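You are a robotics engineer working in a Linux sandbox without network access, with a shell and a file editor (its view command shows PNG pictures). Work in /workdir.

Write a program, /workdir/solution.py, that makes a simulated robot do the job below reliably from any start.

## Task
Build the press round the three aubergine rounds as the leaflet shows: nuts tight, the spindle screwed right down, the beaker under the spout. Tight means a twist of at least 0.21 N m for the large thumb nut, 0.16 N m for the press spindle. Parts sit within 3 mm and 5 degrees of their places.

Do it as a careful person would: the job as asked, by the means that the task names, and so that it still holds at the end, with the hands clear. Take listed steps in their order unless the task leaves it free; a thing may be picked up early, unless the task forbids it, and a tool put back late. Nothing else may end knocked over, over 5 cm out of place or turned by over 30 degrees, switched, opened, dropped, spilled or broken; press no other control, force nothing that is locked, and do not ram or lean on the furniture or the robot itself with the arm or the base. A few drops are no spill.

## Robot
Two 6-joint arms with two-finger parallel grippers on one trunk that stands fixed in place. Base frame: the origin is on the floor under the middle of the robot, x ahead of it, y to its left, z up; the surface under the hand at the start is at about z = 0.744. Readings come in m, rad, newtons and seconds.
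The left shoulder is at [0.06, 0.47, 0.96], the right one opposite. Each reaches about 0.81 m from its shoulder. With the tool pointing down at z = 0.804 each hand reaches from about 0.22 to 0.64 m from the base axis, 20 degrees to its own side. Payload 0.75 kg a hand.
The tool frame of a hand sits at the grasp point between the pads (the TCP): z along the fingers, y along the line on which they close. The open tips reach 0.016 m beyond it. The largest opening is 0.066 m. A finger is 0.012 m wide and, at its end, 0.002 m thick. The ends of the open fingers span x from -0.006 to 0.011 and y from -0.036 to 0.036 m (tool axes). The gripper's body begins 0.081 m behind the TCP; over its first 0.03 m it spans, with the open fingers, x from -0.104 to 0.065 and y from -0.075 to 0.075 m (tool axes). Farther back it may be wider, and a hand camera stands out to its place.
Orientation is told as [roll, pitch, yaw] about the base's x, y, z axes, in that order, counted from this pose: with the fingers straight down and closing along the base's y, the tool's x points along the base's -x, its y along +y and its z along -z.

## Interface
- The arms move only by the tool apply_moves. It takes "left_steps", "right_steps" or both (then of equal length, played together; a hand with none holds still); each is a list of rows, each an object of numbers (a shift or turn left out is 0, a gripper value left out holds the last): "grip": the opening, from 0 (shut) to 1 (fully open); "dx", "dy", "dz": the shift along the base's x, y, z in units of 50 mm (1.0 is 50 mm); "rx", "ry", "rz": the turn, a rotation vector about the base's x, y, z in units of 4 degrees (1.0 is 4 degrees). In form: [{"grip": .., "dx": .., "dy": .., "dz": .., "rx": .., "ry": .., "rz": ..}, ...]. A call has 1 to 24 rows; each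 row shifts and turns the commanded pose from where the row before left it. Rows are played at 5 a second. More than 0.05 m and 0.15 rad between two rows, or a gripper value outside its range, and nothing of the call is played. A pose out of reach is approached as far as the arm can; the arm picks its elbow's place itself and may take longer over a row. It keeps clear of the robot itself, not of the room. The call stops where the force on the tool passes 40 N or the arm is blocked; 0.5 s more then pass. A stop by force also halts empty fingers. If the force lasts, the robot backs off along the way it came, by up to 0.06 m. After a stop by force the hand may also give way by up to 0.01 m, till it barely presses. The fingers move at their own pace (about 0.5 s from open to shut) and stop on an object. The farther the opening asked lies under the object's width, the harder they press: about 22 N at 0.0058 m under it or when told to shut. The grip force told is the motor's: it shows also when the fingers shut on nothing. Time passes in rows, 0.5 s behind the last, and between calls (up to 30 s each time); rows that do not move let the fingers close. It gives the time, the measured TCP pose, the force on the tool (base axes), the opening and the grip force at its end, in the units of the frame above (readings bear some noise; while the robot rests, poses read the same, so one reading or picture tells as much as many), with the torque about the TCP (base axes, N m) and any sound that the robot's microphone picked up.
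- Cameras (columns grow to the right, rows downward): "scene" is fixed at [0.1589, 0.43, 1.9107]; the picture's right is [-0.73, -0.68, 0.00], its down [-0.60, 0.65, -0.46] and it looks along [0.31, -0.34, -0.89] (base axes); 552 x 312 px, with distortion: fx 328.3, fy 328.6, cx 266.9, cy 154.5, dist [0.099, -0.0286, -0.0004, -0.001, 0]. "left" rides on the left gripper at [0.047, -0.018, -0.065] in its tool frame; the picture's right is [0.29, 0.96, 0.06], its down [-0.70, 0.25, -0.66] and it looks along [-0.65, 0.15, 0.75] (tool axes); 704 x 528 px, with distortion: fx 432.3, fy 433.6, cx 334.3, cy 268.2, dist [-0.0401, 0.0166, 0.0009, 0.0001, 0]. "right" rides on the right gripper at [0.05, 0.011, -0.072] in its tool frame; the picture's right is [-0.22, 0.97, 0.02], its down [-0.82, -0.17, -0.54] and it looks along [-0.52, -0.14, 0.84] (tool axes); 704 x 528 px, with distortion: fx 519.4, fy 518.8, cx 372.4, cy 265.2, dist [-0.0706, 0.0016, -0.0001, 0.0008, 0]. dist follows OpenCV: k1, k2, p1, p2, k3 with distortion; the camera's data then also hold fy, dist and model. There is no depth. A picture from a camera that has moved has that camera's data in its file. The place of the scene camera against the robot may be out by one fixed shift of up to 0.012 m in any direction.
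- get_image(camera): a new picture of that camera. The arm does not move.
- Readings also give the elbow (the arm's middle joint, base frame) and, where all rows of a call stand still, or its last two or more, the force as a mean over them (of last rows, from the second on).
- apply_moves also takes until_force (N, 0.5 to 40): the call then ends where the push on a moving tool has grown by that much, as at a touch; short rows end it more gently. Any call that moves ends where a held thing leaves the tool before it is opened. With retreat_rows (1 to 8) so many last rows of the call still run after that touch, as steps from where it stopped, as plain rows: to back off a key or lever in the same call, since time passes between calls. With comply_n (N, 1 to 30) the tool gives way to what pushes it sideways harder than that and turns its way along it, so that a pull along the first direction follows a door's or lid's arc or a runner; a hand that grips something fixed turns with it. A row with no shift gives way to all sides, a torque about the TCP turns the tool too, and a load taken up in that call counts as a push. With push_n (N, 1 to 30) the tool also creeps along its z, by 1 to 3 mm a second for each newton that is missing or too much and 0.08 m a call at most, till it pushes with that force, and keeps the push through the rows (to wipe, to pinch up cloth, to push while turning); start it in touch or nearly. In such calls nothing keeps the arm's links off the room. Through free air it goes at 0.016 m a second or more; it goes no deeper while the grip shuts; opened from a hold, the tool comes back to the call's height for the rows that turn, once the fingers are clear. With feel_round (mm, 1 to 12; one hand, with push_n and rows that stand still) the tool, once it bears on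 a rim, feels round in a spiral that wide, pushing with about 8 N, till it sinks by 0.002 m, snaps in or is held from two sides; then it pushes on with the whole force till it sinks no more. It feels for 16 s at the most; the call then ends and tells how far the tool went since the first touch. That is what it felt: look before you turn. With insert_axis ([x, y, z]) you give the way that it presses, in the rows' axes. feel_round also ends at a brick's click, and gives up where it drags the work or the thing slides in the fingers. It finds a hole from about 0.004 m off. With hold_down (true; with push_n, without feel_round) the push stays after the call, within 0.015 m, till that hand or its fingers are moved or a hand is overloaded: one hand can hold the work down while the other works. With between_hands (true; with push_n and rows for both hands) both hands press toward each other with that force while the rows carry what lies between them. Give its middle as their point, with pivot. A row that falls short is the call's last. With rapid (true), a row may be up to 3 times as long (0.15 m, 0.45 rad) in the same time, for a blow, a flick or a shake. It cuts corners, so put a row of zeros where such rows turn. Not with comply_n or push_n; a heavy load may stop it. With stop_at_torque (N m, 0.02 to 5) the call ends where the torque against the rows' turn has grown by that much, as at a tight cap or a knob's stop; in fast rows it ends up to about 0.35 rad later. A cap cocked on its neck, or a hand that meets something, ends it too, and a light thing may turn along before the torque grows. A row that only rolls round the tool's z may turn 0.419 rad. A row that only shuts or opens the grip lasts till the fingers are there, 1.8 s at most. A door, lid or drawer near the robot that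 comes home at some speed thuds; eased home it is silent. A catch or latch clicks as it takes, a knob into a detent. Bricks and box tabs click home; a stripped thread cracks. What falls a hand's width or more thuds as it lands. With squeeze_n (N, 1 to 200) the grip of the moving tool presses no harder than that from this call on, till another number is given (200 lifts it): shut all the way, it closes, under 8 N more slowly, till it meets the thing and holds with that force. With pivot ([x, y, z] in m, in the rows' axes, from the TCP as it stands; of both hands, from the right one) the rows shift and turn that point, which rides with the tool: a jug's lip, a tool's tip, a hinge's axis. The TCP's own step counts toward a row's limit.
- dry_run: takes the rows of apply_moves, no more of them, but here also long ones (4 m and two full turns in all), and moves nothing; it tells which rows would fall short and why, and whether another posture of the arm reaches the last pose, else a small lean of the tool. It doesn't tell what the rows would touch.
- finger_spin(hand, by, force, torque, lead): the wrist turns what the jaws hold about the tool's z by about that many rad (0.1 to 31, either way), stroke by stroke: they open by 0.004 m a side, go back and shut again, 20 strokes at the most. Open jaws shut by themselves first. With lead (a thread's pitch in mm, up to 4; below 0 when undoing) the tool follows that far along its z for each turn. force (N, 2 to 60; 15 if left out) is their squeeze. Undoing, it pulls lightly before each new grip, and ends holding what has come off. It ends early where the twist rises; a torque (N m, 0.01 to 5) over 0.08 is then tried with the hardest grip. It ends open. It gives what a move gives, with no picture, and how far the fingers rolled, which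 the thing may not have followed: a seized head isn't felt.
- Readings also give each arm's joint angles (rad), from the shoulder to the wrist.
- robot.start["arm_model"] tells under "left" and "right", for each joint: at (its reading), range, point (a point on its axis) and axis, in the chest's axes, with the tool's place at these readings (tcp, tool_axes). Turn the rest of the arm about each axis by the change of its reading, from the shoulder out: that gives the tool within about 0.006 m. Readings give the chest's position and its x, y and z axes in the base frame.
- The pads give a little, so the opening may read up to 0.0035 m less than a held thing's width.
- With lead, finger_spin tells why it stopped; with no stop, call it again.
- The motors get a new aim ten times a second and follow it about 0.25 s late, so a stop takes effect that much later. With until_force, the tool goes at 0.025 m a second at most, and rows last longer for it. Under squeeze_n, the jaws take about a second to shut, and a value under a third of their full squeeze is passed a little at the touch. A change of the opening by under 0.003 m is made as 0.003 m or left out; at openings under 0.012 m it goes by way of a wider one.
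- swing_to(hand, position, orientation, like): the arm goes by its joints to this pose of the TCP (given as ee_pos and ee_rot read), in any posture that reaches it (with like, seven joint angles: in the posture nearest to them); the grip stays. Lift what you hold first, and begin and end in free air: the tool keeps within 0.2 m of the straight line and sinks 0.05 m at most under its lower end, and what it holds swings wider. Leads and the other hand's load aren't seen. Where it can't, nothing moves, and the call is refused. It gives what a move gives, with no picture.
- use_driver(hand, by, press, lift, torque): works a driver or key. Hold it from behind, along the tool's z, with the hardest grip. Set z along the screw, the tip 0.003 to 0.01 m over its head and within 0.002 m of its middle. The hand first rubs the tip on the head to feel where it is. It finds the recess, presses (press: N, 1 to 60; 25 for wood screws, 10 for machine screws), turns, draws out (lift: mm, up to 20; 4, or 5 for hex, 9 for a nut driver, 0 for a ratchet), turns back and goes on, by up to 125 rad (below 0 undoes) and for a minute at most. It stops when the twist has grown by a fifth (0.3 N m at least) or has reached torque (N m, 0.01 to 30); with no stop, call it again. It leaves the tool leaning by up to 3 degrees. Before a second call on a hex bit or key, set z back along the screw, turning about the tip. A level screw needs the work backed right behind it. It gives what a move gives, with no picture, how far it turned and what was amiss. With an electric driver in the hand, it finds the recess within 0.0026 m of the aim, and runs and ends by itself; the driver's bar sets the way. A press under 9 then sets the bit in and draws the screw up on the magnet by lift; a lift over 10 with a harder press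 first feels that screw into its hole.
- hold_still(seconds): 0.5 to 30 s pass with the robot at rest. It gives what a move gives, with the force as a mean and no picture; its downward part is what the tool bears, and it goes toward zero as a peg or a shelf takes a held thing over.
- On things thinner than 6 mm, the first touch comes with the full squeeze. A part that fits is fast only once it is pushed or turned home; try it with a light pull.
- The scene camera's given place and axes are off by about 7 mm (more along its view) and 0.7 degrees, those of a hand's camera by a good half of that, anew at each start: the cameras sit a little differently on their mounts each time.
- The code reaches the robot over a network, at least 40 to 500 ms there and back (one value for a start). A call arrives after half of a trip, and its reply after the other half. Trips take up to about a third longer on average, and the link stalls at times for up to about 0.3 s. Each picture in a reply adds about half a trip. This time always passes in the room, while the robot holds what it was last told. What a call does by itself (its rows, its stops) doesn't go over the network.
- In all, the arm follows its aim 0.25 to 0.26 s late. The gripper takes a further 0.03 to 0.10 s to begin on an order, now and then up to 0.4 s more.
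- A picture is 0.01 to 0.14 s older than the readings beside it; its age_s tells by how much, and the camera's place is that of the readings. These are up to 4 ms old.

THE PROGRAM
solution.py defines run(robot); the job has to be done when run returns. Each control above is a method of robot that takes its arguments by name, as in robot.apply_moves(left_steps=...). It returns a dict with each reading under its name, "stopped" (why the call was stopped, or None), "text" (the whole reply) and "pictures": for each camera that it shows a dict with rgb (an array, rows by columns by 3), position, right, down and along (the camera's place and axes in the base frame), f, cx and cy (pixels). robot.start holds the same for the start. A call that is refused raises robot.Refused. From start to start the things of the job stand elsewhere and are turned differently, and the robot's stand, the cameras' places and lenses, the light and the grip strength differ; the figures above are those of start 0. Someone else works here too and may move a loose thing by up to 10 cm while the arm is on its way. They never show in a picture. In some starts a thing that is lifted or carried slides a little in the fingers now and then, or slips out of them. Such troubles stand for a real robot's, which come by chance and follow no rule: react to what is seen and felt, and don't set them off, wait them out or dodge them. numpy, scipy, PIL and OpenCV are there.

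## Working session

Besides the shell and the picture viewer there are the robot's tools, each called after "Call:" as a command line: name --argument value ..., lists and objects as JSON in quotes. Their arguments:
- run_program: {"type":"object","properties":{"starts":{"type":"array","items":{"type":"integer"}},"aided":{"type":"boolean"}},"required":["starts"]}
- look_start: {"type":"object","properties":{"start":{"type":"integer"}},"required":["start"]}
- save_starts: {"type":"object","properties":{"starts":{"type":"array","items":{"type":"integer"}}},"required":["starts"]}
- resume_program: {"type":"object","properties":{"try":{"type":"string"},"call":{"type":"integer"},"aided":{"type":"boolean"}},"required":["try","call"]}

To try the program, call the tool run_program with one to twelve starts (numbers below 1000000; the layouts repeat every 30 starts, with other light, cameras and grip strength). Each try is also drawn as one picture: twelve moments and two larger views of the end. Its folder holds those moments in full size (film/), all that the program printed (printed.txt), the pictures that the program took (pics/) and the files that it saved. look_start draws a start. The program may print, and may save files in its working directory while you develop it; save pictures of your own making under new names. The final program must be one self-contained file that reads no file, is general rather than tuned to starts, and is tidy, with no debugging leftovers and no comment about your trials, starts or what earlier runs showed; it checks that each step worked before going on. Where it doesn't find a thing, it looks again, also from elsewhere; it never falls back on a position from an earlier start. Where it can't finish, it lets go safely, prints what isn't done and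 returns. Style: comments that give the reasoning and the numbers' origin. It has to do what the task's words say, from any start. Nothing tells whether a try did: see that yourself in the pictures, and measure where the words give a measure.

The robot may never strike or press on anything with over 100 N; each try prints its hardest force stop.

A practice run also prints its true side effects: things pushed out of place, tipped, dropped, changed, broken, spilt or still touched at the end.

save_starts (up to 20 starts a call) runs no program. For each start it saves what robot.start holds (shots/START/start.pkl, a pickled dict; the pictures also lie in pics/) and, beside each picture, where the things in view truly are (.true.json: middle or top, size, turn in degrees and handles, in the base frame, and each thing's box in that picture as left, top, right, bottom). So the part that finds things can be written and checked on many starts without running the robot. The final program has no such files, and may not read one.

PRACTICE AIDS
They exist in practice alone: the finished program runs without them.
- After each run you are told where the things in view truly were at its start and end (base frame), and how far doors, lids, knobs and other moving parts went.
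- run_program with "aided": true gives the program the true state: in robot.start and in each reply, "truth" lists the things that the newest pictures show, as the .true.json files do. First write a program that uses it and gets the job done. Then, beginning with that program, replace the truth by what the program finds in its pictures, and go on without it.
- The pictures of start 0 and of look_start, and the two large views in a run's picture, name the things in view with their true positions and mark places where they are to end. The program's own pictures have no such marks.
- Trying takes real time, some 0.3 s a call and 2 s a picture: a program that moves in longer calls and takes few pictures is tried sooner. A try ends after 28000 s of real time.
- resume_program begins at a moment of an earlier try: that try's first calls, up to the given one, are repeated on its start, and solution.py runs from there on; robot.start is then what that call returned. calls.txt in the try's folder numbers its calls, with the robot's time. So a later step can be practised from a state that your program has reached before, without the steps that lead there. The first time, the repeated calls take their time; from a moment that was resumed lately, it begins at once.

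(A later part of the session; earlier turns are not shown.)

```bash
cd /workdir && cat src/60_room.py src/62_kinds.py src/65_planning.py
```

```text
# ---------------------------------------------------------------- keeping clear

def skin(solids, step):
    """Points all over the solids, which are given by their corners, about step apart."""
    def between(a, b):
        return np.linspace(a, b, int(norm(b - a).max() / step * 1.5) + 2)

    points = []
    for corners in solids:
        low, high = np.split(corners, 2)
        for rings in (between(low, high), between(low, low.mean(0)), between(high, high.mean(0))):
            points.append(between(rings, np.roll(rings, 1, 1)).reshape(-1, 3))
    points = np.concatenate(solids + points)
    return points[np.unique(np.round(points / step), axis=0, return_index=True)[1]]


@cache
def hand_points(opening_mm):
    """Points in the tool frame: on the fingertips, sparsely on the rest of the hand, and densely on that."""
    solids = hand_shape(opening_mm).corners
    tips, fingers, body = solids[0:6:3], solids[1:3] + solids[4:6], solids[6:]
    return (np.concatenate([*tips, skin(tips, 5 * MM)]), np.r_[skin(fingers, 14 * MM), skin(body, 17 * MM)],
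            np.concatenate([skin([solid], 7 * MM) for solid in fingers + body]))


@cache
def forearm_points():
    return skin(forearm_shape().corners, 30 * MM)


class Heights:
    """A map of how high things reach. A pose that clears it can also be come to from straight above."""
    CELL, CORNER, SIZE = 1.5 * MM, np.array([0.1, -0.7]), (570, 1000)
    MARGINS = (0, 1.5, 3, 6, 12, 21)        # mm

    def __init__(self, bodies, ground):
        self.map = np.full(self.SIZE, ground, np.float32)
        for body in bodies:
            placed = Shape().join(body.shape, body.T, 0)
            for planes, corners in zip(placed.solids, placed.corners):
                self.stamp(planes, corners)

    def cells(self, points):
        index = ((points[..., :2] - self.CORNER) / self.CELL + 0.5).astype(np.int32)
        return tuple(np.clip(index[..., k], 0, self.SIZE[k] - 1) for k in (0, 1))

    def stamp(self, planes, corners):
        patch = tuple(slice(index.min(), index.max() + 1) for index in self.cells(corners))
        xy = np.moveaxis(np.mgrid[patch], 0, -1) * self.CELL + self.CORNER
        up = planes[:, 2] >= 0
        z = (planes[:, 3] + 0.3 * MM - xy @ planes[:, :2].T) / (planes[:, 2] + np.where(up, 1e-6, -1e-6))
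        top = z[..., up].min(-1)
        self.map[patch] = np.maximum(self.map[patch], top * (top > z[..., ~up].max(-1)))

    @cached_property
    def grown(self):
        sizes = [2 * round(margin * MM / self.CELL) + 1 for margin in self.MARGINS]
        return np.dstack([cv2.dilate(self.map, cv2.getStructuringElement(cv2.MORPH_ELLIPSE, (size, size))) + margin * MM
                          for size, margin in zip(sizes, self.MARGINS)])

    def margin(self, clouds):
        """For each cloud of points, the widest margin (mm) that it keeps; -1 where it touches."""
        return np.array([-1, *self.MARGINS])[(self.grown[self.cells(clouds)] < clouds[..., 2:]).all(-2).sum(-1)]

    def clearance(self, poses, points, denser=None):
        """The margin that the points keep at each pose. Where it is tight, the denser points decide."""
        batches = np.array_split(poses, len(poses) * len(points) // 100000 + 1)
        kept = np.concatenate([self.margin(put(T, points)) for T in batches])
        if denser is not None:
            tight = (0 <= kept) & (kept < self.MARGINS[-1])
            kept[tight] = self.clearance(poses[tight], denser)
        return kept


def sweep(a, b, pace):
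    """Joints from a to b, a left out, in steps that take that share of a row."""
    q = np.linspace(a, b, 9)
    count = int(max(8 * row_shares(tool_steps(q[:-1], q[1:])).max(), abs(b - a).max() / 0.22) / pace) + 1
    return np.linspace(a, b, count + 1)[1:]


def eased(before, path):
    """The path with its last step drawn out, so that the arm catches up before it stops or turns a corner."""
    last = [before, *path][-2]
    return [*path[:-1], *(path[-1] + (last - path[-1]) * k for k in (0.3, 0, 0))]


def raised(arm, q, lift):
    """The TCP so much higher: straight up if the joints allow, else tipped outward or drawn in a little."""
    T = shift(z=lift) @ arm.true_pose(q)
    outward, across, _ = about(2, q[0]).T
    tip, draw = (grid.ravel() for grid in np.meshgrid(np.arange(0, 1, 0.06), np.arange(0, 0.3, 0.01)))
    R = Rotation.from_rotvec(np.outer(-tip, across)).as_matrix() @ T[:3, :3]
    options = arm.joints(frames(R, T[:3, 3] - np.outer(draw, outward)))
    return options[(0.15 * tip + draw + 99 * np.maximum(min(leeway(q), 0.2) - leeway(options), 0)).argmin()]


class Room:
    """Where one arm can go with what it holds, among the things and the other arm."""

    def __init__(self, arm, heights):
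        self.arm, self.heights = arm, heights
        self.other = cKDTree(arm.other.clouds(arm.other.q[None])[0])

    def margins(self, postures):
        out, dense = [], hand_points(round(self.arm.opening / MM))[2]
        for q in np.array_split(postures, len(postures) // 100 + 1):
            clouds = self.arm.clouds(q)
            kept = self.heights.margin(clouds)
            tight = (0 <= kept) & (kept < Heights.MARGINS[-1])
            kept[tight] = np.minimum(kept[tight], self.heights.clearance(self.arm.true_pose(q[tight]), dense))
            # Both arms are known by scattered points, and may be some 15 mm closer than these.
            apart = self.other.query(clouds[:, ::2], distance_upper_bound=0.04)[0].min(1) / MM - 15
            out.append(np.minimum(kept, np.maximum(apart, -1)))
        return np.concatenate(out)

    def escape(self, q, margin):
        """A straight way from q out to where the arm has that margin, which nowhere gets tighter."""
        arm = self.arm
        now = self.margins(q[None])[0]
        if now >= margin:
            return q[None]
        T, (outward, across, _) = arm.true_pose(q), about(2, q[0]).T
        level = [-outward, across - outward, -across - outward, across, -across, outward]
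        ways = [UP, UP - 0.3 * outward, -T[:3, 2], *[unit(way) + UP for way in level], *level]
        # A load that touches something may be threaded on it.
        for way in unit(np.array(ways[:1] if arm.held and now < 0 else ways)):
            path = arm.joints(frames(T[:3, :3], T[:3, 3] + np.outer(np.arange(0, 0.2, 0.005), way)))
            path = path[np.minimum.accumulate(leeway(path)) > min(leeway(q), 0) - 0.02]
            kept = self.margins(path)
            out = (kept >= margin).argmax()
            if out and kept[:out].min() >= min(now, 6) and (way[2] > 0.99 or (kept[8:out] >= 0).all()):
                return path[np.linspace(0, out, out // 4 + 2).astype(int)]

    def connect(self, start, goal, margin):
        """The corners of the shortest clear way between two postures, by way of higher and drawn-in ones."""
        def clear(a, b):
            between = sweep(a, b, margin / 70)
            return all(self.margins(q).min() >= margin for q in (between[::-5], between))

        if clear(start, goal):
            return [start, goal]
        ends, random = np.array([start, goal]), np.random.default_rng(0)
        higher = [raised(self.arm, q, lift) for q in (*ends, ends.mean(0)) for lift in (0.03, 0.07, 0.13, 0.2, 0.3)]
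        drawn_in = [np.r_[q[0], -0.3, 1.75, wrist] for q in ends for wrist in (q[3:], (0, 1.3, q[5]))]
        nodes = np.r_[ends, higher, drawn_in]
        nodes = np.r_[nodes, np.clip(random.choice(nodes, 50) + random.normal(0, 0.3, (50, 6)), LOWEST, HIGHEST)]
        nodes = nodes[self.margins(nodes) >= margin]
        lengths = norm((nodes - nodes[:, None]) * [1, 1, 1, 0.6, 0.6, 0.5]) + 0.2
        checked = set()
        for _ in range(150):
            way, toward = [0], dijkstra(lengths, indices=1, return_predecessors=True)[1]
            while way[-1] > 1 or way == [0]:
                way.append(toward[way[-1]])
            if way[-1] < 0:
                break
            for a, b in zip(way, way[1:]):
                if (a, b) not in checked and not clear(nodes[a], nodes[b]):
                    lengths[a, b] = lengths[b, a] = 0
                    break
                checked.add((a, b))
            else:
                return list(nodes[way])

    def route(self, goal):
        """A clear path of joints to the goal, if there is one. The less room, the slower."""
        for margin, pace in ((21, 0.88), (12, 0.5), (6, 0.25)):
            out, back = self.escape(self.arm.q, margin), self.escape(goal, margin)
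            corners = out is not None and back is not None and self.connect(out[-1], back[-1], margin)
            if corners:
                path = list(out)
                for a, b in zip(corners, corners[1:]):
                    # With the elbow nearly straight, its friction reads as a great force and stops a fast move.
                    path += eased(a, sweep(a, b, pace if min(a[2], b[2]) > 0.85 else 0.6 * pace))
                return path[1:] + (eased(back[-1], back[-2::-1]) if len(back) > 1 else [])

    def viewpoints(self, target, distance):
        """Clear poses from which the target shows just past the fingertips, and their lines of sight."""
        arm = self.arm
        eye = arm.camera()[:3, 3]
        sight = unit(np.array([0.016, 0, 0.016]) - eye)
        ahead = heading(target - arm.shoulder)
        toward, lean, roll, far = (grid.ravel() for grid in np.meshgrid(
            ahead + np.arange(-60, 61, 30) * DEG, np.arange(-20, 61, 10) * DEG, np.arange(-160, 161, 40) * DEG,
            distance * np.array([1, 1.2, 1.45])))
        R = leaned(toward, lean, roll)
        poses = frames(R, target - R @ eye - far[:, None] * (R @ sight))
        poses = np.r_[poses[leeway(arm.joints(poses)) > 0.1], [arm.T]]
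        poses = poses[(arm.joints(poses)[:, 2] > 0.75) & (self.margins(arm.joints(poses)) >= 21)]
        return poses, target - (poses @ np.r_[eye, 1])[:, :3]

# ---------------------------------------------------------------- the parts and the leaflet's steps

PAD = np.array([3.7, 0, 11.8]) * MM     # where the fingers bear, in the tool frame: 4 mm behind their ends
ROUND = 24                              # a round part is tried at so many turns


class Grasp:
    def __init__(self, tool, width, cost):
        self.tool, self.width, self.cost = tool, width, cost

    def opening(self, spare):
        """An opening in whole mm that leaves so many mm on each side."""
        return min(round(self.width / MM + 2 * spare), 66)


class Kind:
    """A kind of part. Its origin is the middle of its underside as it sits in the press.

    spins, flips: it looks the same after one so-manyth of a turn about z, and upside down.
    tilts: degrees about x and y by which it may also lie on the table.
    pinches: for each a point, the line of closing, the width there, and how much it is to be shunned.
    places: x, y, z and turn in the press. It comes in at the height `clear`, goes down `aside` off its place,
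    meets a close fit at the height `entry`, and may be let go `drop` above its place.
    """

    def __init__(self, name, shape, side, spins, flips, tilts, pinches, places, clear,
                 entry=None, aside=0, drop=0, squeeze=FULL_SQUEEZE, pitch=0, black=None, usual=1, rocks=0.5, steady=(0,)):
        self.name, self.shape, self.side, self.spins, self.pinches = name, shape, side, spins, pinches
        self.squeeze, self.pitch, self.usual, self.rocks = squeeze, pitch * shape.mm, usual, rocks
        self.points = skin(shape.corners, 7 * MM)
        corners = np.concatenate(shape.corners)
        self.middle = UP * corners[:, 2].max() / 2
        self.radius = norm(corners - self.middle).max()
        ways_up = [np.eye(4), shift(*2 * self.middle) @ turn(EX, np.pi)][:1 + flips]
        self.likes = np.array([turn(UP, 2 * np.pi * k / spins) @ up for up in ways_up for k in range(spins)])
        self.rests = []
        for tilt in [(0, 0), *tilts]:
            T = turn([*tilt, 0], DEG) @ shift(*-self.middle)
            self.rests.append(shift(z=-put(T, corners)[:, 2].min()) @ T)
        self.steady = [self.rests[k] for k in steady]
        self.places = [shift(*np.multiply(place[:3], shape.mm)) @ turn(UP, place[3] * DEG) for place in places]
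        self.clear, self.aside, self.drop = clear * shape.mm, aside * shape.mm, drop * shape.mm
        self.entry = entry and entry * shape.mm
        self.black = black and UP * black * shape.mm

    def period(self, rest):
        """After what turn about the vertical it looks the same, lying that way."""
        if abs(rest[2, 2]) > 0.99:
            return 2 * np.pi / self.spins if self.spins < 8 else 0
        return np.pi if len(self.likes) > self.spins else 2 * np.pi

    @cached_property
    def grasps(self):
        """Each pinch from every angle, with the camera to either side, that keeps the hand off the part."""
        grasps, widest = [], 105 if len(self.likes) > self.spins else 172.5
        for point, axis, width, cost in self.pinches:
            ahead = -UP if axis[2] == 0 else EX
            for angle, side in itertools.product(np.arange(-widest, widest + 1, 7.5) * DEG, (1, -1)):
                y, z = side * axis, rot(axis * angle) @ ahead
                R = np.c_[np.cross(y, z), y, z]
                grasp = Grasp(frame(R, np.multiply(point, self.shape.mm) - R @ PAD), width * self.shape.mm, cost)
                if not self.shape.holds(put(grasp.tool, np.concatenate(hand_points(grasp.opening(3))[:2]))).any():
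                    grasps.append(grasp)
        return grasps

    @cached_property
    def too_low(self):
        """Which grasps would put the hand into the table, whichever steady way the part lies on it."""
        lying = np.concatenate([rest @ self.likes for rest in self.steady])
        return np.array([put(lying @ grasp.tool, hand_points(grasp.opening(5))[1])[..., 2].min(1).max() < 5 * MM
                         for grasp in self.grasps])

    def misfit(self, T, goal):
        """By how many m and rad the part at T misses the goal."""
        turns = inv(goal) @ T @ self.likes
        cosine = turns[:, 2, 2] if self.spins >= 8 else (np.trace(turns, axis1=1, axis2=2) - 2) / 2
        return norm(put(T, self.middle) - put(goal, self.middle)), np.arccos(min(cosine.max(), 1))


def leaflet(scale):
    """The kinds of part in the leaflet's order."""
    def posts(z):
        return [(0, POST_Y, z, 0), (0, -POST_Y, z, 0)]

    def outward(degrees):
        return rot(UP * degrees * DEG)[:, 0]

    sleeve_top, stack_top, bar_top = BLOCK_TOP + 50, FLOOR + 3 * 18, POST_TOP + 16
    on_side = [(90, 0)]
    return [
        # Aubergine dents from 7 N on.
        Kind("aubergine round", Shape(scale).cylinder(28.7, 0, 18, bevel=1.5, top=0.3).circle(27.5, 18),
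             "right", ROUND, True, on_side, [((0, 0, 9.5), EY, 58, 0), ((0, 0, 9), UP, 18, 3)],
             [(0, 0, FLOOR + 18 * k, 0) for k in range(3)], clear=stack_top, squeeze=4),
        Kind("sleeve", Shape(scale, 1.5).cylinder(12.7, 0, 50).circle(8.8, 50).circle(8.8, 0, face=-1),
             "right", ROUND, True, on_side, [((0, 0, 37), EY, 26, 0), ((0, 0, 25), EY, 26, 1), ((0, 0, 25), UP, 50, 2)],
             posts(BLOCK_TOP), clear=STUD_TOP + 10, entry=POST_TOP, drop=4, usual=2),
        Kind("hoop", hoop_shape(scale), "right", 2, True, [(0, 10), (0, -10), (6, 0), (-6, 0)],
             [(56.7 * outward(a) + z * UP, outward(a), 4, z / 4 - 1) for a in range(-60, 61, 15) for z in (6, 8.5)]
             + [((0, 72, 8), EX, 30, 4)],
             [(0, 0, sleeve_top, 0)], clear=STUD_TOP + 18, entry=POST_TOP, drop=4, rocks=4),
        Kind("stave", Shape(scale, 2).box((-5.9, 5.9), (-12.8, 12.8), (0, 100), bevel=0.7),
             "left", 2, True, [(90, 0), (0, 90)],
             [((0, 0, 88), EX, 12, 0), ((0, 0, 90), EY, 26, 0.3), ((0, 0, 62), EX, 12, 2), ((0, 0, 62), EY, 26, 2)],
             [(*46 * outward(a)[:2], SLOT_BOTTOM, a) for a in (45, 0, 90, 135, -45, 180, -90, -135)],
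             clear=SLOT_BOTTOM + 112, entry=FLOOR, aside=-3, drop=6, steady=(0, 2)),
        Kind("pressing plate", plate_shape(scale),
             "right", ROUND, False, [(130, 0), (180, 0)], [((0, 0, 31), EY, 23, 0), ((-27, 0, 6), UP, 11, 2)],
             [(0, 0, stack_top, 0)], clear=SLOT_BOTTOM + 112),
        Kind("crossbar", crossbar_shape(scale), "left", 2, True, [(0, 28), (0, -28), (0, 90)],
             [((0, y, 8.5), EX, 32, y / 9) for y in (0, 12, 25, 45)] + [((0, 0, 8), UP, 16, 2)],
             [(0, 0, POST_TOP, 0)], clear=STUD_TOP + 18, entry=STUD_TOP, drop=2, usual=3, rocks=5),
        Kind("thumb nut", nut_shape(scale), "left", 12, False, [(90, 0), (180, 0), (25, 0), (45, 0)],
             [((0, 0, 10), EY, 30.5, 0), ((0, 0, 13.5), EY, 30.5, 4), ((0, 0, 7.4), UP, 14.8, 2)],
             posts(bar_top), clear=STUD_TOP + 10, entry=STUD_TOP, drop=10, pitch=1.25, usual=5, rocks=6, steady=(0, 1, 2)),
        Kind("spindle", spindle_shape(scale), "left", 8, False, [(91, 0), (76, 0), (62, 0), (180, 0)],
             [((0, 0, 65), EY, 40.4, 0), ((0, 0, 49), EY, 12, 2), ((0, 0, 24), EY, 11, 4)],
             [(0, 0, bar_top - 35.7, 0)], clear=STUD_TOP + 5, entry=bar_top, drop=20, pitch=1.75, squeeze=17, black=66, usual=4, rocks=7, steady=(2,)),
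        Kind("beaker", beaker_shape(scale),
             "right", ROUND, False, [(90, 0), (180, 0)], [((0, 0, 25), EY, 44, 0)],
             [(-91, 0, 5.4, 0)], clear=25, aside=-18, squeeze=10),
    ]


class Part(Body):
    def __init__(self, kind, T):
        super().__init__(kind.shape, T)
        self.kind = kind
        self.place = None

    @property
    def middle(self):
        return put(self.T, self.kind.middle)

    def unsure(self, spread):
        """The doubt, widened by a turn of its flats if it has any."""
        return either(spread, doubt(0, (0, 0, 90 / self.kind.spins), self.T)) if self.kind.pitch else spread

    def sample(self):
        """A dozen points spread over the part."""
        return put(self.T, np.random.default_rng(0).permutation(self.kind.points)[:12])
# ---------------------------------------------------------------- choosing grips

# What it costs when the fingertips, or the rest of the hand, keep only so many mm from other things.
CRAMP = ((-1, 0, 1.5, 3, 6, 12), (99, 3, 0.8, 0.3, 0, 0), (99, 12, 6, 2.5, 0.8, 0))
HOPELESS = 60
REGRIP = 5
# A part at the edge of reach can be taken at a slant (degrees of tilt and turn); it then tips into the closing grip.
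SLANTS = sorted(itertools.product(range(-24, 25, 8), range(-36, 37, 12)), key=lambda slant: abs(slant[0]) + abs(slant[1]))


def strain(arm, poses, opening, heights, rise, limit=HOPELESS):
    """What speaks against each tool pose, if the hand also has to reach so much higher; exact up to the limit."""
    q = arm.joints(poses)
    room = np.minimum(leeway(q), leeway(arm.joints(shift(z=rise) @ poses)))
    lean = np.arccos(np.clip(-poses[..., 2, 2], -1, 1))
    cost = 3 * np.clip(1 - room / 0.25, 0, 1) ** 2 + 0.7 * lean ** 2 + 0.2 * q[..., 3] ** 2 + 0.03 * q[..., 5] ** 2
    # Closing askew, one finger comes first and shoves the part.
    cost += 4 * abs(poses[..., 2, 1]) + 99 * (room < 0) + 99 * (lean > 92 * DEG)
    points = hand_points(opening)
    for clouds, prices in zip((points[:1], points[1:]), CRAMP[1:]):
        worth = cost < limit
        cost[worth] += np.interp(heights.clearance(poses[worth], *clouds), CRAMP[0], prices)
    return cost


def grip_costs(arm, kind, T, heights, spare, rise, slants=((0, 0),)):
    """For each of the kind's grasps on a part at T: the least cost, and that tool pose."""
    square = T @ kind.likes @ np.array([grasp.tool for grasp in kind.grasps])[:, None]
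    pads, hinges = square[..., :3, :] @ np.r_[PAD, 1], unit(np.cross(square[..., :3, 1], UP))
    openings = np.array([grasp.opening(spare) for grasp in kind.grasps])
    costs, poses = np.full(len(square), 99.0), square[:, 0].copy()
    for tilt, yaw in slants:
        price = abs(tilt) / 4 + abs(yaw) / 2.5
        R = Rotation.from_rotvec(hinges.reshape(-1, 3) * tilt * DEG).as_matrix().reshape(*hinges.shape, 3)
        R = about(2, yaw * DEG) @ R @ square[..., :3, :3]
        options = frames(R, pads - R @ PAD + UP * abs(tilt) * 0.1 * MM)
        for opening in set(openings):
            these = np.flatnonzero(openings == opening)
            limits = np.minimum(costs[these], HOPELESS) - price
            for k, row, limit in zip(these, strain(arm, options[these], opening, heights, rise, limits[:, None]), limits):
                pose = options[k, row.argmin()]
                if row.min() < limit and not (price and kind.shape.holds(put(inv(T) @ pose, hand_points(opening)[0])).any()):
                    costs[k], poses[k] = row.min() + price, pose
    return costs, poses


class Leg:
    """One carry: the arm takes the part by a grasp at a tool pose, and brings it to its goal or to a spot."""

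    def __init__(self, cost, arm, grasp, pose, spot):
        self.cost, self.arm, self.grasp, self.pose, self.spot = cost, arm, grasp, pose, spot


def first_leg(arms, part, goal, rise, heights, spots):
    """The beginning of the cheapest way to the goal, setting the part down on up to two of the spots."""
    kind = part.kind
    own = np.array([grasp.cost for grasp in kind.grasps])

    def take(slants):
        costs, poses = zip(*[grip_costs(arm, kind, part.T, heights, 5, 0.025, slants) for arm in arms])
        return np.array(costs) + own, np.array(poses)

    # An unsteady grasp counts again where the part has to be fitted.
    onward = np.array([grip_costs(arm, kind, goal, heights, 2.5, rise)[0] for arm in arms]) + own
    taking, poses = take(SLANTS[:1])
    if (taking + onward).min() > onward.min() + 4:
        taking, poses = take(SLANTS)
    via = np.full(onward.shape, -1)
    if (taking + onward).min() > taking.min() + (own + onward).min() + REGRIP + 1 and len(spots):
        there = np.array([[grip_costs(arm, kind, T, heights, 5, 0.025)[0] for arm in arms] for T in spots])
        for _ in range(2):
            through = there + (there + own + onward).min((1, 2), keepdims=True) + REGRIP
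            via = np.where(through.min(0) < onward, through.argmin(0), via)
            onward = np.minimum(onward, through.min(0))
    total = taking + onward
    best = np.unravel_index(total.argmin(), total.shape)
    return Leg(total[best], arms[best[0]], kind.grasps[best[1]], poses[best], None if via[best] < 0 else spots[via[best]])


def easiest_order(arms, kind, press, bodies):
    """The order in which to fill a kind's places, and what each then costs.

    Staves get in each other's way: the one that is easiest with all others there comes last, and so on.
    """
    own = np.array([grasp.cost for grasp in kind.grasps])
    left, order, costs = [Body(kind.shape, press @ place) for place in kind.places], [], []

    def cost(part):
        heights = Heights([body for body in (*bodies, *left) if body is not part], press[2, 3] - 0.01)
        goal = shift(z=kind.drop) @ part.T
        rise = press[2, 3] + kind.clear - goal[2, 3]
        return min((grip_costs(arm, kind, goal, heights, 2.5, rise)[0] + 2 * own + 99 * kind.too_low).min()
                   + REGRIP * (arm.side != kind.side) for arm in arms)

    while left:
        least, last = min((cost(left[k]), k) for k in (range(len(left)) if len(kind.places) > 3 else [-1]))
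        order.insert(0, inv(press) @ left.pop(last).T)
        costs.insert(0, least)
    return order, costs


def best_stroke(arms, kind, seat, heights):
    """The arm and the tool poses of the best clockwise stroke for turning a part that is down in its seat.

    The press is too far off for an upright hand, so the hand leans, and swings round the thread's axis.
    Strokes are multiples of 45 degrees, so that the fingers meet the flats alike each time.
    """
    point, _, width, _ = kind.pinches[0]
    options = []
    for arm, lean, roll in itertools.product(arms, np.arange(0, 61, 7.5) * DEG, (0, np.pi)):
        R = leaned(np.arange(180, -180, -7.5) * DEG, lean, roll)
        poses = frames(R, put(seat, np.multiply(point, kind.shape.mm)) - R @ PAD)
        cost = strain(arm, poses, round(width) + 10, heights, kind.drop)
        for count in (6, 12, 18, 24):
            worst = np.lib.stride_tricks.sliding_window_view(cost, count + 1).max(1)
            options.append((worst.min() + 20 / count, arm, poses[worst.argmin():][:count + 1]))
    return min(options, key=lambda option: option[0])
```

```bash
cd /workdir && cat src/70_bench.py
```

```text
# ---------------------------------------------------------------- knowing what is where

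BOARD_HEIGHT = 0.755        # a first guess; the pictures give the true one
PARKED = np.array([0.27, 0.55, 1.08])
# Where the hand cameras look to survey a side of the board (mm from the press, toward that side).
SURVEY = ((-70, 170, 50), (-90, 270, 70), (-70, 380, 70), (-10, 330, 70), (40, 490, 0), (170, 480, 0), (230, 370, 0),
          (190, 260, 0), (140, 150, 0), (60, 270, 0), (140, 360, 0))


class Bench:
    """The robot's picture of the table, and the looking that keeps it true."""

    def __init__(self, rig):
        self.rig = rig
        self.parts = []
        self.press = Body(base_shape(0.96), shift(0.55, 0, BOARD_HEIGHT))
        self.board = Body(Shape(), self.press.T)
        self.beam = Body(Shape().block((0, 170), (-800, 800), (0, 840)), np.eye(4))
        self.unknown = [Body(Shape().block((350, 950), (-700, 800), (0, 1000)), np.eye(4))]

    @property
    def table(self):
        return self.board.T[2, 3] - BOARD * self.board.shape.mm

    @property
    def bodies(self):
        return [self.board, self.press, *self.parts]

    @property
    def built(self):
        return [self.press, *[part for part in self.parts if part.place is not None]]

    def around(self, point, reach=0.2):
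        return [self.board, self.press, *[part for part in self.parts if norm(part.middle - point) < reach]]

    def heights(self, without=None, extra=()):
        return Heights([b for b in (*self.bodies, self.beam, *self.unknown, *extra) if b is not without], self.table)

    def room_for(self, arm):
        return Room(arm, self.heights(arm.held))

    def move(self, arm, T, room=None):
        goal = arm.joints(T)
        path = leeway(goal) > -0.05 and (room or self.room_for(arm)).route(goal)
        if not path:
            raise Mishap(f"the {arm.side} arm has no way to get there")
        if not arm.follow(path):
            raise Mishap(f"the {arm.side} arm was stopped on its way")

    def park(self, arm):
        home = frame(DOWN, PARKED * [1, arm.sign, 1])
        if norm(gap(home, arm.T)[:3]) > 0.03:
            self.move(arm, home)

    def inspect(self, arm, points, distances, slope=75 * DEG, without=None, then=None):
        """Pictures that show the points from about these distances, and from different sides.

        slope is how steeply they should look down; the last one is taken near the tool pose `then`.
        """
        target, room = points.mean(0), self.room_for(arm)
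        if arm.opening < WIDEST - 2 * MM:
            if room.heights.clearance(arm.T[None], np.concatenate(hand_points(66)))[0] < 6:
                self.park(arm)
            arm.grip(WIDEST)
        poses, sights = room.viewpoints(target, min(distances))
        if not len(poses):
            raise Mishap("no place to look from")
        unseen = ~arm.view.shows((points - poses[:, None, :3, 3]) @ poses[:, :3, :3])
        for body in (*self.around(target), arm.other.body()):
            if body is not without:
                eyes = put(inv(body.T), target - sights)
                unseen |= np.array([body.shape.hides(eyes, point, -MM) for point in put(inv(body.T), points)]).T
        q, ways = arm.joints(poses), unit(sights)
        cost = 4 * unseen.mean(1) + 2 * (np.arcsin(-ways[:, 2]) - slope) ** 2 + 0.1 * q[:, 3] ** 2
        pictures = []
        for distance in distances:
            travel = abs(q - arm.q).max(1)
            if then is not None:
                travel = travel * (len(pictures) == 0) + 2 * abs(q - arm.joints(then)).max(1)
            best = (cost + 8 * abs(norm(sights) - distance) + 0.35 * travel + 0.2 * (travel > 0.01)).argmin()
            if abs(q[best] - arm.q).max() > 0.01:
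                self.move(arm, poses[best], room)
            pictures.append(arm.look())
            cost += 2.5 * np.exp(-(angle_between(ways, ways[best]) / 0.7) ** 2)
        return pictures

    def set_press(self, T):
        change = T @ inv(self.press.T)
        for body in self.built:
            body.T = change @ body.T

    def register(self, pictures, slide=1.0):
        """Fit the pictures to the press, which may have slid by some mm on its board."""
        others = self.around(self.press.T[:3, 3] + 0.1 * UP, 0.3)[2:]
        seen, spread = Body(self.press.shape, self.press.T), doubt((slide, slide, 0.05), (0.01, 0.01, 0.4 * slide))
        search(pictures, seen, spread + doubt(0.7, 0.05), others, int(1500 + 400 * slide))
        priors = {seen: (self.press.T, spread), **{picture: (picture.T, doubt(0.7, 0.15)) for picture in pictures}}
        refine(pictures, [seen], priors, others)
        note("press", gap(seen.T, self.press.T) * 1000, [agreement([p], seen, others)[0] for p in pictures], *[gap(p.T, priors[p][0]) * 1000 for p in pictures])
        if agreement(pictures, seen, others)[0] > 0.3:
            self.set_press(seen.T)
        elif slide < 30:
            for picture in pictures:
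                picture.T = priors[picture][0]
            self.register(pictures, 4 * slide)
        else:
            raise Mishap("the press is not to be seen")

    def view_press(self, arm):
        """Pictures of the press in postures that differ enough to tell the arm's faults apart."""
        ahead, pictures = heading(self.press.T[:3, 3] - arm.shoulder), []
        room = self.room_for(arm)
        for toward, back, height, lean, roll in (
                (ahead, 0.22, 1.08, 0, 0), (ahead, 0.17, 0.97, 15, 0), (0, 0.17, 0.97, 15, 0),
                (ahead / 2, 0.2, 0.93, 30, 0), (-1.2 * arm.sign, 0.2, 1.0, 20, 0),
                (ahead, 0.13, 1.08, 25, 70), (ahead, 0.16, 1.08, 25, -50)):
            T = frame(leaned(toward, lean * DEG, roll * arm.sign * DEG), self.press.T[:3, 3] * [1, 1, 0] + height * UP)
            T = shift(*-back * about(2, toward)[:, 0]) @ T
            while arm.joints(T)[2] < LOWEST[2] + 0.17:
                T = shift(*-5 * MM * about(2, ahead)[:, 0]) @ T
            self.move(arm, arm.true_pose(np.clip(arm.joints(T), LOWEST, HIGHEST)), room)
            pictures.append(arm.look())
        self.park(arm)
        arm.find_mount(pictures)
        return pictures

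    def calibrate(self, tray):
        """Learn the arms' faults and the kit's scale from the press, whose tray should be at that point."""
        self.press.T = self.board.T = shift(*tray[:2], BOARD_HEIGHT)
        # Till they are found, the parts, the press and the leaflet get a wide berth.
        berth = Shape().block((-190, 300), (-600, 600), (0, 118)).block((-40, 40), (-125, 125), (0, 245))
        self.unknown = [Body(berth.block((190, 400), (-280, 280), (0, 330)), self.press.T)]
        pictures = [picture for arm in self.rig.arms for picture in self.view_press(arm)]
        scale = 0.96
        for spread in (doubt(17, (2, 2, 4)), doubt(2, 0.7)):
            sightings, scores = [], []
            for picture in pictures:
                picture.arm.place_camera(picture)
                seen = Body(self.press.shape, self.press.T)
                search([picture], seen, spread, tries=10000)
                search([picture], seen, 0.3 * spread)
                information = refine([picture], [seen], {seen: (self.press.T, doubt(30, 5))})
                sightings.append((picture, inv(picture.T) @ seen.T, information))
                scores.append(agreement([picture], seen)[0])
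            scale *= fit_faults(self.rig.arms, self.press, sightings)
            self.press.shape = base_shape(scale)
            note("calibrated", scale, np.array(scores), self.press.T[:3, 3])
        self.board, self.kinds = Body(board_shape(scale), self.press.T), leaflet(scale)
        self.unknown = [Body(Shape().block((-190, 230), (-600, 600), (0, 108)), self.press.T)]
        return pictures if np.median(scores) > 0.4 else None

    def survey(self):
        arms = self.rig.arms
        self.rig.play({arm: arm.line(frame(DOWN, [*arm.T[:2, 3], PARKED[2]]), 0.03) for arm in arms}, touching=True)
        for arm in sorted(arms, key=lambda arm: -arm.sign * arm.T[1, 3]):
            self.park(arm)
        for arm in (None, *arms):
            if arm:
                self.move(arm, frame(leaned(-0.6 * arm.sign, 0), (0.33, 0.2 * arm.sign, 1.1)))
            pictures = self.calibrate(red_ring(arm.look() if arm else self.rig.scene(), BOARD_HEIGHT + 0.065))
            if pictures:
                break
        else:
            raise Mishap("the press's base is not to be seen")
        for arm in arms:
            for point in put(self.board.T, np.multiply(SURVEY, (1, arm.sign, 1)) * self.board.shape.mm):
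                pictures += self.overlook(arm, point, 1)
            self.park(arm)
        score = match(pictures[-2 * len(SURVEY)::2], self.board, doubt((4, 4, 0.05), (0.01, 0.01, 1)), [self.press])
        note("board", score, gap(self.board.T, self.press.T) * 1000)
        for arm in arms:
            corners = put(self.board.T, [(*p, 0) for p in rectangle((-0.19, 0.31), (0.06 * arm.sign, 0.6 * arm.sign))])
            plan = Plan([picture for picture in pictures if picture.arm is arm][-13:], corners.min(0)[:2], corners.max(0)[:2])
            for kind in self.kinds:
                if kind.side == arm.side:
                    self.discover(plan, kind, kind.rests[:kind.usual], ())
        self.unknown = []

    def overlook(self, arm, point, count):
        return self.inspect(arm, point + np.c_[ngon(6, 0.068), np.zeros(6)], [0.3] * count)

    def nearer_arm(self, point):
        return min(self.rig.arms, key=lambda arm: norm(point - arm.shoulder))

    def hunt(self, kind, near):
        """Look for a missing part, patch by patch, beginning where it was last known to be."""
        across = [(x, y) for x in (0.3, 0.48, 0.66) for y in self.board.T[1, 3] + np.arange(-0.54, 0.55, 0.18)]
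        for centre in [near[:2], *sorted(np.array(across), key=lambda centre: norm(centre - near[:2]))]:
            point = np.r_[centre, self.board.T[2, 3]]
            arm = self.nearer_arm(point)
            self.park(arm.other)
            plan = Plan(self.overlook(arm, point, 3), centre - 0.16 - kind.radius, centre + 0.16 + kind.radius)
            ledges = self.press.T[2, 3] + np.multiply((10.4, 16, FLOOR), self.press.shape.mm)
            self.discover(plan, kind, kind.rests, ())
            self.discover(plan, kind, kind.rests, ledges)
            note("hunted", centre, self.missing(kind), show=(plan.pictures, [p for p in self.parts if p.kind is kind], []))
            if not self.missing(kind):
                return
        raise Mishap(f"a {kind.name} is not to be found")

    def missing(self, kind):
        return len(kind.places) - sum(part.kind is kind for part in self.parts)

    def settle(self, part):
        """Stand the part on what is just under it: pictures from above tell its height least well."""
        heights = self.heights(part)
        points = put(part.T, np.concatenate(part.shape.corners))
        gaps = points[:, 2] - heights.map[heights.cells(points)]
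        gaps = gaps[abs(gaps) < 5 * MM]
        if len(gaps):
            part.T = shift(z=-gaps.min() - 0.5 * MM) @ part.T

    def discover(self, plan, kind, rests, ledges):
        """Add the missing parts of a kind that the plan shows at the ledges' heights, else on the table or the board."""
        if not self.missing(kind):
            return
        grounds = ledges if len(ledges) else np.linspace(self.table, self.board.T[2, 3], 3)
        drafts = ((drawn, Part(kind, T)) for drawn, T in plan.places(kind, rests, grounds, 80))
        found = []
        for drawn, part in itertools.islice((pair for pair in drafts if not self.overlaps(pair[1])), 2 * self.missing(kind) + 4):
            pictures = [picture for picture in plan.pictures if picture.shows(put(part.T, kind.points)).mean() > 0.3]
            pictures = sorted(pictures, key=lambda picture: norm(picture.eye - part.middle))[:6]
            spread = doubt((2, 2, 3), (kind.rocks, kind.rocks, 8), lever=part.T[:3, 3] - part.middle)
            found.append((drawn + match(pictures, part, part.unsure(spread), self.around(part.middle), 800), part))
        note(kind.name, np.sort([score for score, _ in found])[::-1])
        for score, part in sorted(found, key=lambda pair: -pair[0]):
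            if score > (0.55 if kind.black is not None else 0.7) and self.missing(kind) and not self.overlaps(part):
                self.parts.append(part)
                self.settle(part)

    def overlaps(self, part):
        core = part.middle + 0.9 * (put(part.T, part.kind.points) - part.middle)
        inside = [body.shape.holds(put(inv(body.T), core + 4 * MM * UP)) for body in self.around(part.middle)]
        return np.any(inside, 0).mean() > 0.12
```

```bash
cd /workdir && cat src/80_handling.py src/90_job.py
```

```text
# ---------------------------------------------------------------- taking and placing

BEFORE_POST = shift(z=-0.06)


def way_out(T):
    """The steepest direction in which the fingers slide off what lies between them."""
    return unit(UP - T[2, 1] * T[:3, 1])


class Handler(Bench):
    def go(self, arm, T, step=0.012, **how):
        if not arm.go(T, step, **how):
            raise Mishap(f"the {arm.side} arm was stopped")

    def hover(self, arm, T, within=1.8 * MM):
        for _ in range(4):
            miss = gap(arm.T, T)
            if norm(miss[:3]) + 0.05 * norm(miss[3:]) < within:
                break
            self.go(arm, T)

    def follow_part(self, pictures, part, spread):
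        """Fit a part's pose. It has mostly stirred very little, but now and then a lot. Tells how well it shows."""
        others, before, fits = self.around(part.middle), part.T, []
        for wider, tries in ((1, 1500), (3, 4000), (8, 8000)):
            part.T = before
            fits.append((match(pictures, part, part.unsure(wider * spread), others, tries) - 0.03 * np.log(wider), part.T))
            if fits[-1][0] > 0.55:
                break
        score, part.T = max(fits, key=lambda fit: fit[0])
        note("followed", part.kind.name, [fit[0] for fit in fits], gap(part.T, before) * 1000, show=(pictures, [part, self.press], others))
        return score

    def locate(self, arm, part, then=None):
        """Look at a loose part from close by."""
        size, rocks = part.kind.radius, part.kind.rocks / 3
        pictures = self.inspect(arm, part.sample(), [0.19 + 0.6 * size, 0.13 + 0.8 * size], 62 * DEG, part, then)
        spread = doubt((2, 2, 0.7), (rocks, rocks, 3), lever=part.T[:3, 3] - part.middle)
        # Someone may have moved it between the two pictures.
        if self.follow_part(pictures, part, spread) < 0.3 or not self.still_there(pictures[-1], part):
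            raise Lost(part)
        self.settle(part)

    def still_there(self, picture, part):
        seen, others = Body(part.shape, part.T), [body for body in self.around(part.middle) if body is not part]
        search([picture], seen, doubt(1, 0.5), others, 400)
        score, count = agreement([picture], seen, others)
        note("glance", score, count)
        return count < 15 or score > 0.15

    def spots(self, part, heights):
        """Poses on the free table before the board in which the part could be set down, to be taken anew."""
        kind, spots = part.kind, []
        for (x, y), rest in itertools.product(((0.27, 0.1), (0.27, -0.1), (0.3, 0.27), (0.3, -0.27)), kind.steady):
            yaws = np.arange(0, max(kind.period(rest) - 0.01, 0.01), np.pi / 4)
            spots += [shift(x, y, self.table) @ turn(UP, yaw) @ rest for yaw in yaws]
        spots = np.array(spots)
        return spots[heights.clearance(shift(z=13 * MM) @ spots, kind.points) >= 12]

    def plan(self, part, place):
        kind, heights = part.kind, self.heights(part)
        goal, rise = self.press.T @ place @ shift(z=kind.drop), kind.clear - place[2, 3] - kind.drop
        return first_leg(self.rig.arms, part, goal, rise, heights, self.spots(part, heights))

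    def pick(self, part, leg):
        arm, grasp = leg.arm, leg.grasp
        out = way_out(leg.pose)
        above = shift(*25 * MM * out) @ leg.pose
        arm.grip(grasp.opening(5) * MM)
        self.move(arm, above)
        self.hover(arm, above, 2.5 * MM)
        note("plan", part.kind.name, arm.side, leg.cost, grasp.width * 1000, grasp.tool[:3, 2], leg.pose[:3, 2], leg.spot is not None)
        if not self.still_there(arm.look(), part):
            raise Lost(part)
        self.go(arm, leg.pose, 0.007, touching=True)
        if norm(gap(arm.T, leg.pose)[:3]) > 1.6 * MM:
            arm.learn_lag(0.1)
            self.go(arm, leg.pose, touching=True)
        note("at grasp", gap(arm.T, leg.pose) * 1000)
        arm.grip(0, part.kind.squeeze)
        note("gripped", arm.opening * 1000, grasp.width * 1000, gap(arm.T, leg.pose) * 1000)
        arm.held, arm.hold = part, inv(grasp.tool)
        self.go(arm, shift(z=25 * MM) @ leg.pose, 0.008)
        self.check_grip(arm, grasp.width)

    def check_grip(self, arm, width):
        if not max(width - 4.5 * MM, 0.6 * MM) < arm.opening < width + 4.5 * MM:
            raise Mishap(f"the {arm.held.kind.name} is not in the fingers")

    def measure(self, arm, at_press=True):
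        """See how the held part sits, with the other hand's camera from two sides and with its own."""
        part = arm.held
        points = part.sample()
        # The picture has to show what lies just under the part, too.
        points = np.r_[points, points[np.argsort(points[:, 2])[:4]] - 3 * MM * UP]
        pictures = self.inspect(arm.other, points, [0.16 + part.kind.radius] * 2, 35 * DEG, part) + [arm.look()]
        if at_press:
            self.register(pictures)
        spread = doubt((1.3, 0.9, 1.3), (1, 2, 1), arm.T, part.T[:3, 3] - put(arm.T, PAD))
        if self.follow_part(pictures, part, spread) < 0.25:
            raise Mishap(f"the {part.kind.name} is not seen in the fingers")
        arm.hold = inv(arm.T) @ part.T

    def best_turn(self, arm, goal, rise):
        """Of the poses that are as good as the goal, the one that the hand can best bring the part to."""
        goals = goal @ arm.held.kind.likes
        opening = min(round(arm.opening / MM) + 5, 66)
        cost = strain(arm, goals @ inv(arm.hold), opening, self.heights(arm.held), rise)
        return cost.min(), arm.held.kind.likes[cost.argmin()]

    def release(self, arm, spare=3.5 * MM):
        arm.grip(arm.opening + 2 * spare)
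        part, arm.held = arm.held, None
        arm.go(shift(*25 * MM * way_out(arm.T)) @ arm.T, 0.008)
        return part

    def set_down(self, arm, spot):
        goal = spot @ self.best_turn(arm, spot, 0.025)[1]
        self.move(arm, shift(z=0.03) @ goal @ inv(arm.hold))
        self.measure(arm, at_press=False)
        self.park(arm.other)
        self.go(arm, shift(z=6 * MM) @ goal @ inv(arm.hold))
        self.go(arm, shift(z=-0.7 * MM) @ goal @ inv(arm.hold), 0.003, touching=True)
        self.release(arm, 6 * MM)

    def insert(self, arm, place):
        kind = arm.held.kind
        clear = kind.clear - place[2, 3]
        low = kind.entry - place[2, 3] + 4 * MM if kind.entry else 3.3 * MM

        def tool(height, aside=0.0):
            return self.press.T @ place @ shift(aside, 0, height) @ like @ inv(arm.hold)

        # If it turns out to have slid far in the fingers, the way down is planned and measured anew.
        for _ in range(3):
            cost, like = self.best_turn(arm, self.press.T @ place @ shift(z=kind.drop), clear - kind.drop)
            note("turn", cost)
            if cost > HOPELESS:
                raise Mishap(f"the {kind.name} sits badly in the fingers")
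            self.move(arm, tool(clear, kind.aside))
            self.measure(arm)
            if abs(gap(arm.T, tool(clear, kind.aside)) / np.repeat([8 * MM, 6 * DEG], 3)).max() < 1:
                break
        self.hover(arm, tool(clear, kind.aside))
        self.go(arm, tool(low, kind.aside), 0.016)
        if kind.entry:
            for attempt in range(3):
                if attempt or clear - low > 0.012:
                    self.hover(arm, tool(low), 2.5 * MM)
                    self.measure(arm)
                if self.peck(arm, tool(low - 4 * MM)):
                    break
            else:
                raise Mishap(f"the {kind.name} does not go in")
        else:
            self.hover(arm, tool(low), 1.3 * MM)
        self.go(arm, tool(kind.drop - 0.5 * MM), 0.01, touching=True)
        note("placed", gap(arm.T, tool(kind.drop)) * 1000)
        self.release(arm)

    def peck(self, arm, mouth):
        """Dab the part down round the pose at which it meets its fit, till it goes in.

        Each dab lands a little off at random; where it was held up, the fit can't be, and the next goes
        where it is now likeliest. Tells whether it went in.
        """
        grid = np.moveaxis(np.mgrid[-4:4.1:0.2, -4:4.1:0.2], 0, -1) * MM
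        belief, drift = (1 + (norm(grid) / MM) ** 2) ** -2, np.zeros(2)
        for _ in range(8):
            chance = cv2.GaussianBlur(belief, (0, 0), 3)
            aim = grid[np.unravel_index(chance.argmax(), chance.shape)]
            poses = [shift(*aim - drift, z * MM) @ mouth for z in (4, 4, 2, 0.5, -1, -3, -5, -5)]
            if not arm.follow(list(arm.joints(np.array(poses))), touching=True):
                raise Mishap(f"the {arm.side} arm was stopped")
            landed = put(arm.T @ arm.hold, np.zeros(3)) - put(mouth @ arm.hold, np.zeros(3))
            note("peck", aim * 1000, landed * 1000, self.rig.reply[arm.side + "_contact_force"])
            if landed[2] < -3 * MM:
                return True
            belief *= 1 - 0.85 * np.exp(-(norm(grid - landed[:2]) / (0.6 * MM)) ** 2)
            drift += 0.35 * (landed[:2] - aim)
        return False

    def screw(self, part):
        """Turn a part down its thread, stroke by stroke. Tells whether it came tight.

        The fingers serve as a torque limiter. Only when the part stands fast can its corners prise them apart,
        which takes the squeeze times the length of a flat, and friction on top: over 0.25 N m for both threads.
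        """
        kind, seat = part.kind, self.press.T @ part.place
        cost, arm, poses = best_stroke(self.rig.arms, kind, seat, self.heights(part))
        if cost > HOPELESS:
            raise Mishap(f"no hand can turn the {kind.name}")
        height, advance = max(part.T[2, 3] - seat[2, 3], 0), kind.pitch * (len(poses) - 1) / 48
        wide, flats = kind.pinches[0][2] * kind.shape.mm + 10 * MM, WIDEST
        note("strokes", arm.side, cost, len(poses), poses[0, :3, 2], height * 1000)
        self.park(arm.other)
        arm.grip(wide)
        self.move(arm, shift(z=height + 0.02) @ poses[0])
        for height in np.maximum(np.arange(height, -1.2 * kind.pitch, -advance), 0):
            self.hover(arm, shift(z=height + 0.5 * MM) @ poses[0], 2.2 * MM)
            arm.grip(0, kind.squeeze)
            path = list(arm.joints(shift(z=max(height - advance - 0.5 * MM, -0.3 * MM)) @ poses[1:]))
            # Near the seat the fingers are read at three angles to the flats.
            for piece in np.split(path, sorted([4, len(path) - 4]) if height < kind.pitch else []):
                flats = min(flats, arm.opening)
                if not arm.follow([*piece, piece[-1]], touching=True) or flats < wide - 15 * MM:
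                    raise Mishap(f"the {kind.name} does not turn in the fingers")
                note("turned", height * 1000, gap(arm.T, arm.true_pose(piece[-1])) * 1000, self.rig.reply[arm.side + "_torque"][2], arm.opening * 1000, self.rig.reply[arm.side + "_grip_force"])
                if height < kind.pitch and arm.opening > flats + 1.1 * MM:
                    arm.grip(wide)
                    return True
            arm.grip(wide)
            arm.follow(eased(arm.q, arm.joints(shift(z=height + 0.5 * MM) @ poses[-2::-1])))
        return False

    def find_press(self, arm, slide):
        points = put(self.press.T, np.array([(*p, z) for p in ngon(6, 68) for z in (12, 74)]) * self.press.shape.mm)
        self.register(self.inspect(arm, points, [0.25, 0.25], 55 * DEG), slide)

    def handhold(self, arm, goal, opening):
        """The best grip low on the arm's own post for sliding the press to the goal, and the step to make."""
        post = np.multiply((0, arm.sign * POST_Y, 88), self.press.shape.mm)
        step = put(goal, post) - put(self.press.T, post)
        toward, lean = (grid.ravel() * DEG for grid in np.meshgrid(np.arange(20, 81, 10), np.arange(25, 76, 5)))
        poses = frames(leaned(-arm.sign * toward, lean), put(self.press.T, post))
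        heights = Heights([body for body in self.bodies if body not in self.built], self.table)
        built = cKDTree(np.concatenate([put(body.T, skin(body.shape.corners, 7 * MM)) for body in self.built]))
        cost = 3 * np.cos(toward)       # from the side, a finger gets behind the post
        for T, change in ((poses, np.eye(4)), (shift(*step) @ poses, self.press.T @ inv(goal))):
            cost += strain(arm, T, opening, heights, 0) + strain(arm, T @ BEFORE_POST, opening, heights, 0)
            apart = built.query(put(change @ T, hand_points(opening)[1]), distance_upper_bound=0.02)[0].min(1)
            cost += np.interp(apart / MM, (4, 11), (40, 0))
        return poses[cost.argmin()], step

    def slide_press(self, goal, within):
        """Slide the press on its board with a hand on each post, or on the sleeve round it."""
        opening = 44 if len(self.built) > 4 else 36
        posts = np.multiply([(0, POST_Y, 0), (0, -POST_Y, 0)], self.press.shape.mm)
        for _ in range(4):
            if norm(put(goal, posts) - put(self.press.T, posts)).max() < within:
                return
            holds = {arm: self.handhold(arm, goal, opening) for arm in self.rig.arms}
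            for arm, (pose, _) in holds.items():
                arm.grip(opening * MM)
                self.move(arm, pose @ BEFORE_POST)
                self.hover(arm, pose @ BEFORE_POST, 3 * MM)
                self.go(arm, pose, touching=True)
                note("handhold", arm.side, pose[:3, 2], leeway(arm.joints(pose)), gap(arm.T, pose) * 1000)
            for arm in holds:
                arm.grip(0)
            starts, steps = np.array([arm.T for arm in holds]), np.array([step for _, step in holds.values()])
            done = 0 * steps
            # The soft arms trail their load: ask for that much more, and then take the strain off.
            for more, pace in ((1, 0.006), (2, 1), (0, 1)):
                aims = starts.copy()
                aims[:, :3, 3] += done + more * (steps - done)
                count = int(norm(steps).max() / pace) + 2
                through = self.rig.play({arm: list(arm.joints(np.linspace(frame(T[:3, :3], arm.T[:3, 3]), T, count)[1:]))
                                         for arm, T in zip(holds, aims)}, touching=True)
                done = (np.array([arm.T for arm in holds]) - starts)[:, :3, 3] * [1, 1, 0]
                note("slid", done.ravel() * 1000, steps.ravel() * 1000, [(self.rig.reply[arm.side + "_contact_force"], arm.opening) for arm in holds])
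                if not through or norm(steps - done).max() > 0.025:
                    steps = done
            before, after = put(self.press.T, posts), put(self.press.T, posts) + done
            turned = heading(after[0] - after[1]) - heading(before[0] - before[1])
            self.set_press(nudged(self.press.T, np.r_[done.mean(0), turned * UP]))
            for arm in holds:
                arm.grip((opening + 6) * MM)
            self.rig.play({arm: arm.line(arm.T @ BEFORE_POST, 0.015) for arm in holds})
            self.park(arm.other)
            self.find_press(arm, 8)
        raise Mishap("the press does not slide")
# ---------------------------------------------------------------- the job

# Where the press may be built: mm ahead and to the left of its place, and degrees turned. Its middle stays
# 45 mm behind the board's edge, and its foot clear of the racks.
WORK_PLACES = ((-90, 0, 0), (-92, 15, 10), (-95, 20, 19))


class Builder(Handler):
    def work_place(self):
        """Where the hands can best reach into the press, and the order of each kind's places there."""
        options = []
        for x, y, yaw in WORK_PLACES:
            press = self.board.T @ shift(*np.multiply((x, y), self.board.shape.mm)) @ turn(UP, yaw * DEG)
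            bodies, orders, total = [self.board, Body(self.press.shape, press)], {}, 0.15 * yaw
            for kind in self.kinds:
                orders[kind], costs = easiest_order(self.rig.arms, kind, press, bodies)
                bodies += [Body(kind.shape, press @ place) for place in kind.places]
                total += sum(costs)
            options.append((total, press, orders))
        note("work places", [option[0] for option in options])
        return min(options, key=lambda option: option[0])[1:]

    def examine(self, arm, part, place, above=0.0):
        """Look how a part sits that should be so high above its place. Tells whether it is home."""
        kind = part.kind
        self.park(arm.other)
        part.T = self.press.T @ place @ shift(z=above)
        pictures = self.inspect(arm, part.sample(), [0.17 + kind.radius] * 2, 40 * DEG, part)
        self.register(pictures)
        part.T = self.press.T @ place @ shift(z=above)
        spread = doubt((1, 1, 2.5), 0.8, lever=part.T[:3, 3] - part.middle)
        if self.follow_part(pictures, part, spread) < 0.25:
            raise Lost(part)
        off, askew = kind.misfit(part.T, self.press.T @ place)
        note("checked", off * 1000, askew / DEG, put(inv(self.press.T @ place), part.T[:3, 3]) * 1000)
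        return off < 2.4 * MM and askew < 4 * DEG

    def fetch(self, kind, place):
        """Get a part of this kind into a hand that can fit it."""
        loose = [part for part in self.parts if part.kind is kind and part.place is None]
        if not loose:
            self.hunt(kind, put(self.board.T, [0.12, 0.35 if kind.side == "left" else -0.3, 0]))
            loose = self.parts[-1:]
        # One that has come to lie in the press is in the way of any other.
        strays = [part for part in loose if norm((part.middle - self.press.T[:3, 3])[:2]) < 0.1]
        legs = {part: self.plan(part, place) for part in strays or loose}
        part = min(legs, key=lambda part: legs[part].cost)
        leg = legs[part]
        for _ in range(4):
            self.park(leg.arm.other)
            self.locate(leg.arm, part, leg.pose)
            leg = self.plan(part, place)
            if leg.cost > HOPELESS:
                raise Mishap(f"no hand can take the {kind.name} to its place")
            self.park(leg.arm.other)
            self.pick(part, leg)
            if leg.spot is None:
                return leg.arm
            self.set_down(leg.arm, leg.spot)
            leg = self.plan(part, place)
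        raise Mishap(f"the {kind.name} does not come into a good grip")

    def fit(self, kind, place):
        arm = self.fetch(kind, place)
        part = arm.held
        self.insert(arm, place)
        home = self.examine(arm.other, part, place, 5.5 * kind.pitch)
        # A screwed part only has to stand on its thread so far, some five turns from home.
        x, y, z = put(inv(self.press.T @ place), part.T[:3, 3])
        if not home and not (kind.pitch and np.hypot(x, y) < 2.4 * MM and z < kind.drop + 2 * MM):
            raise Mishap(f"the {kind.name} does not sit in its place")
        part.place = place
        return part

    def tighten(self, part):
        tight = self.screw(part)
        home = self.examine(self.nearer_arm(part.middle).other, part, part.place)
        if not (tight and home):
            raise Mishap(f"the {part.kind.name} is not tight")

    def recover(self, lost=None):
        """Get the hands empty and clear, and find what has gone astray."""
        if lost in self.parts:
            self.parts.remove(lost)
        for arm in self.rig.arms:
            if arm.held:
                self.park(arm.other)
                spots = self.spots(arm.held, self.heights(arm.held))
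                self.set_down(arm, min(spots, key=lambda spot: self.best_turn(arm, spot, 0.025)[0]))
        for arm in self.rig.arms:
            self.park(arm)
        if lost:
            self.hunt(lost.kind, lost.middle)

    def persist(self, step, *arguments):
        trouble = None
        for _ in range(5):
            try:
                if trouble:
                    self.recover(getattr(trouble, "part", None))
                return step(*arguments)
            except Mishap as mishap:
                note("MISHAP", mishap, [l.split()[-1] for l in traceback.format_exc().split("\n") if l.startswith("  File")])
                trouble = mishap
        raise trouble
```

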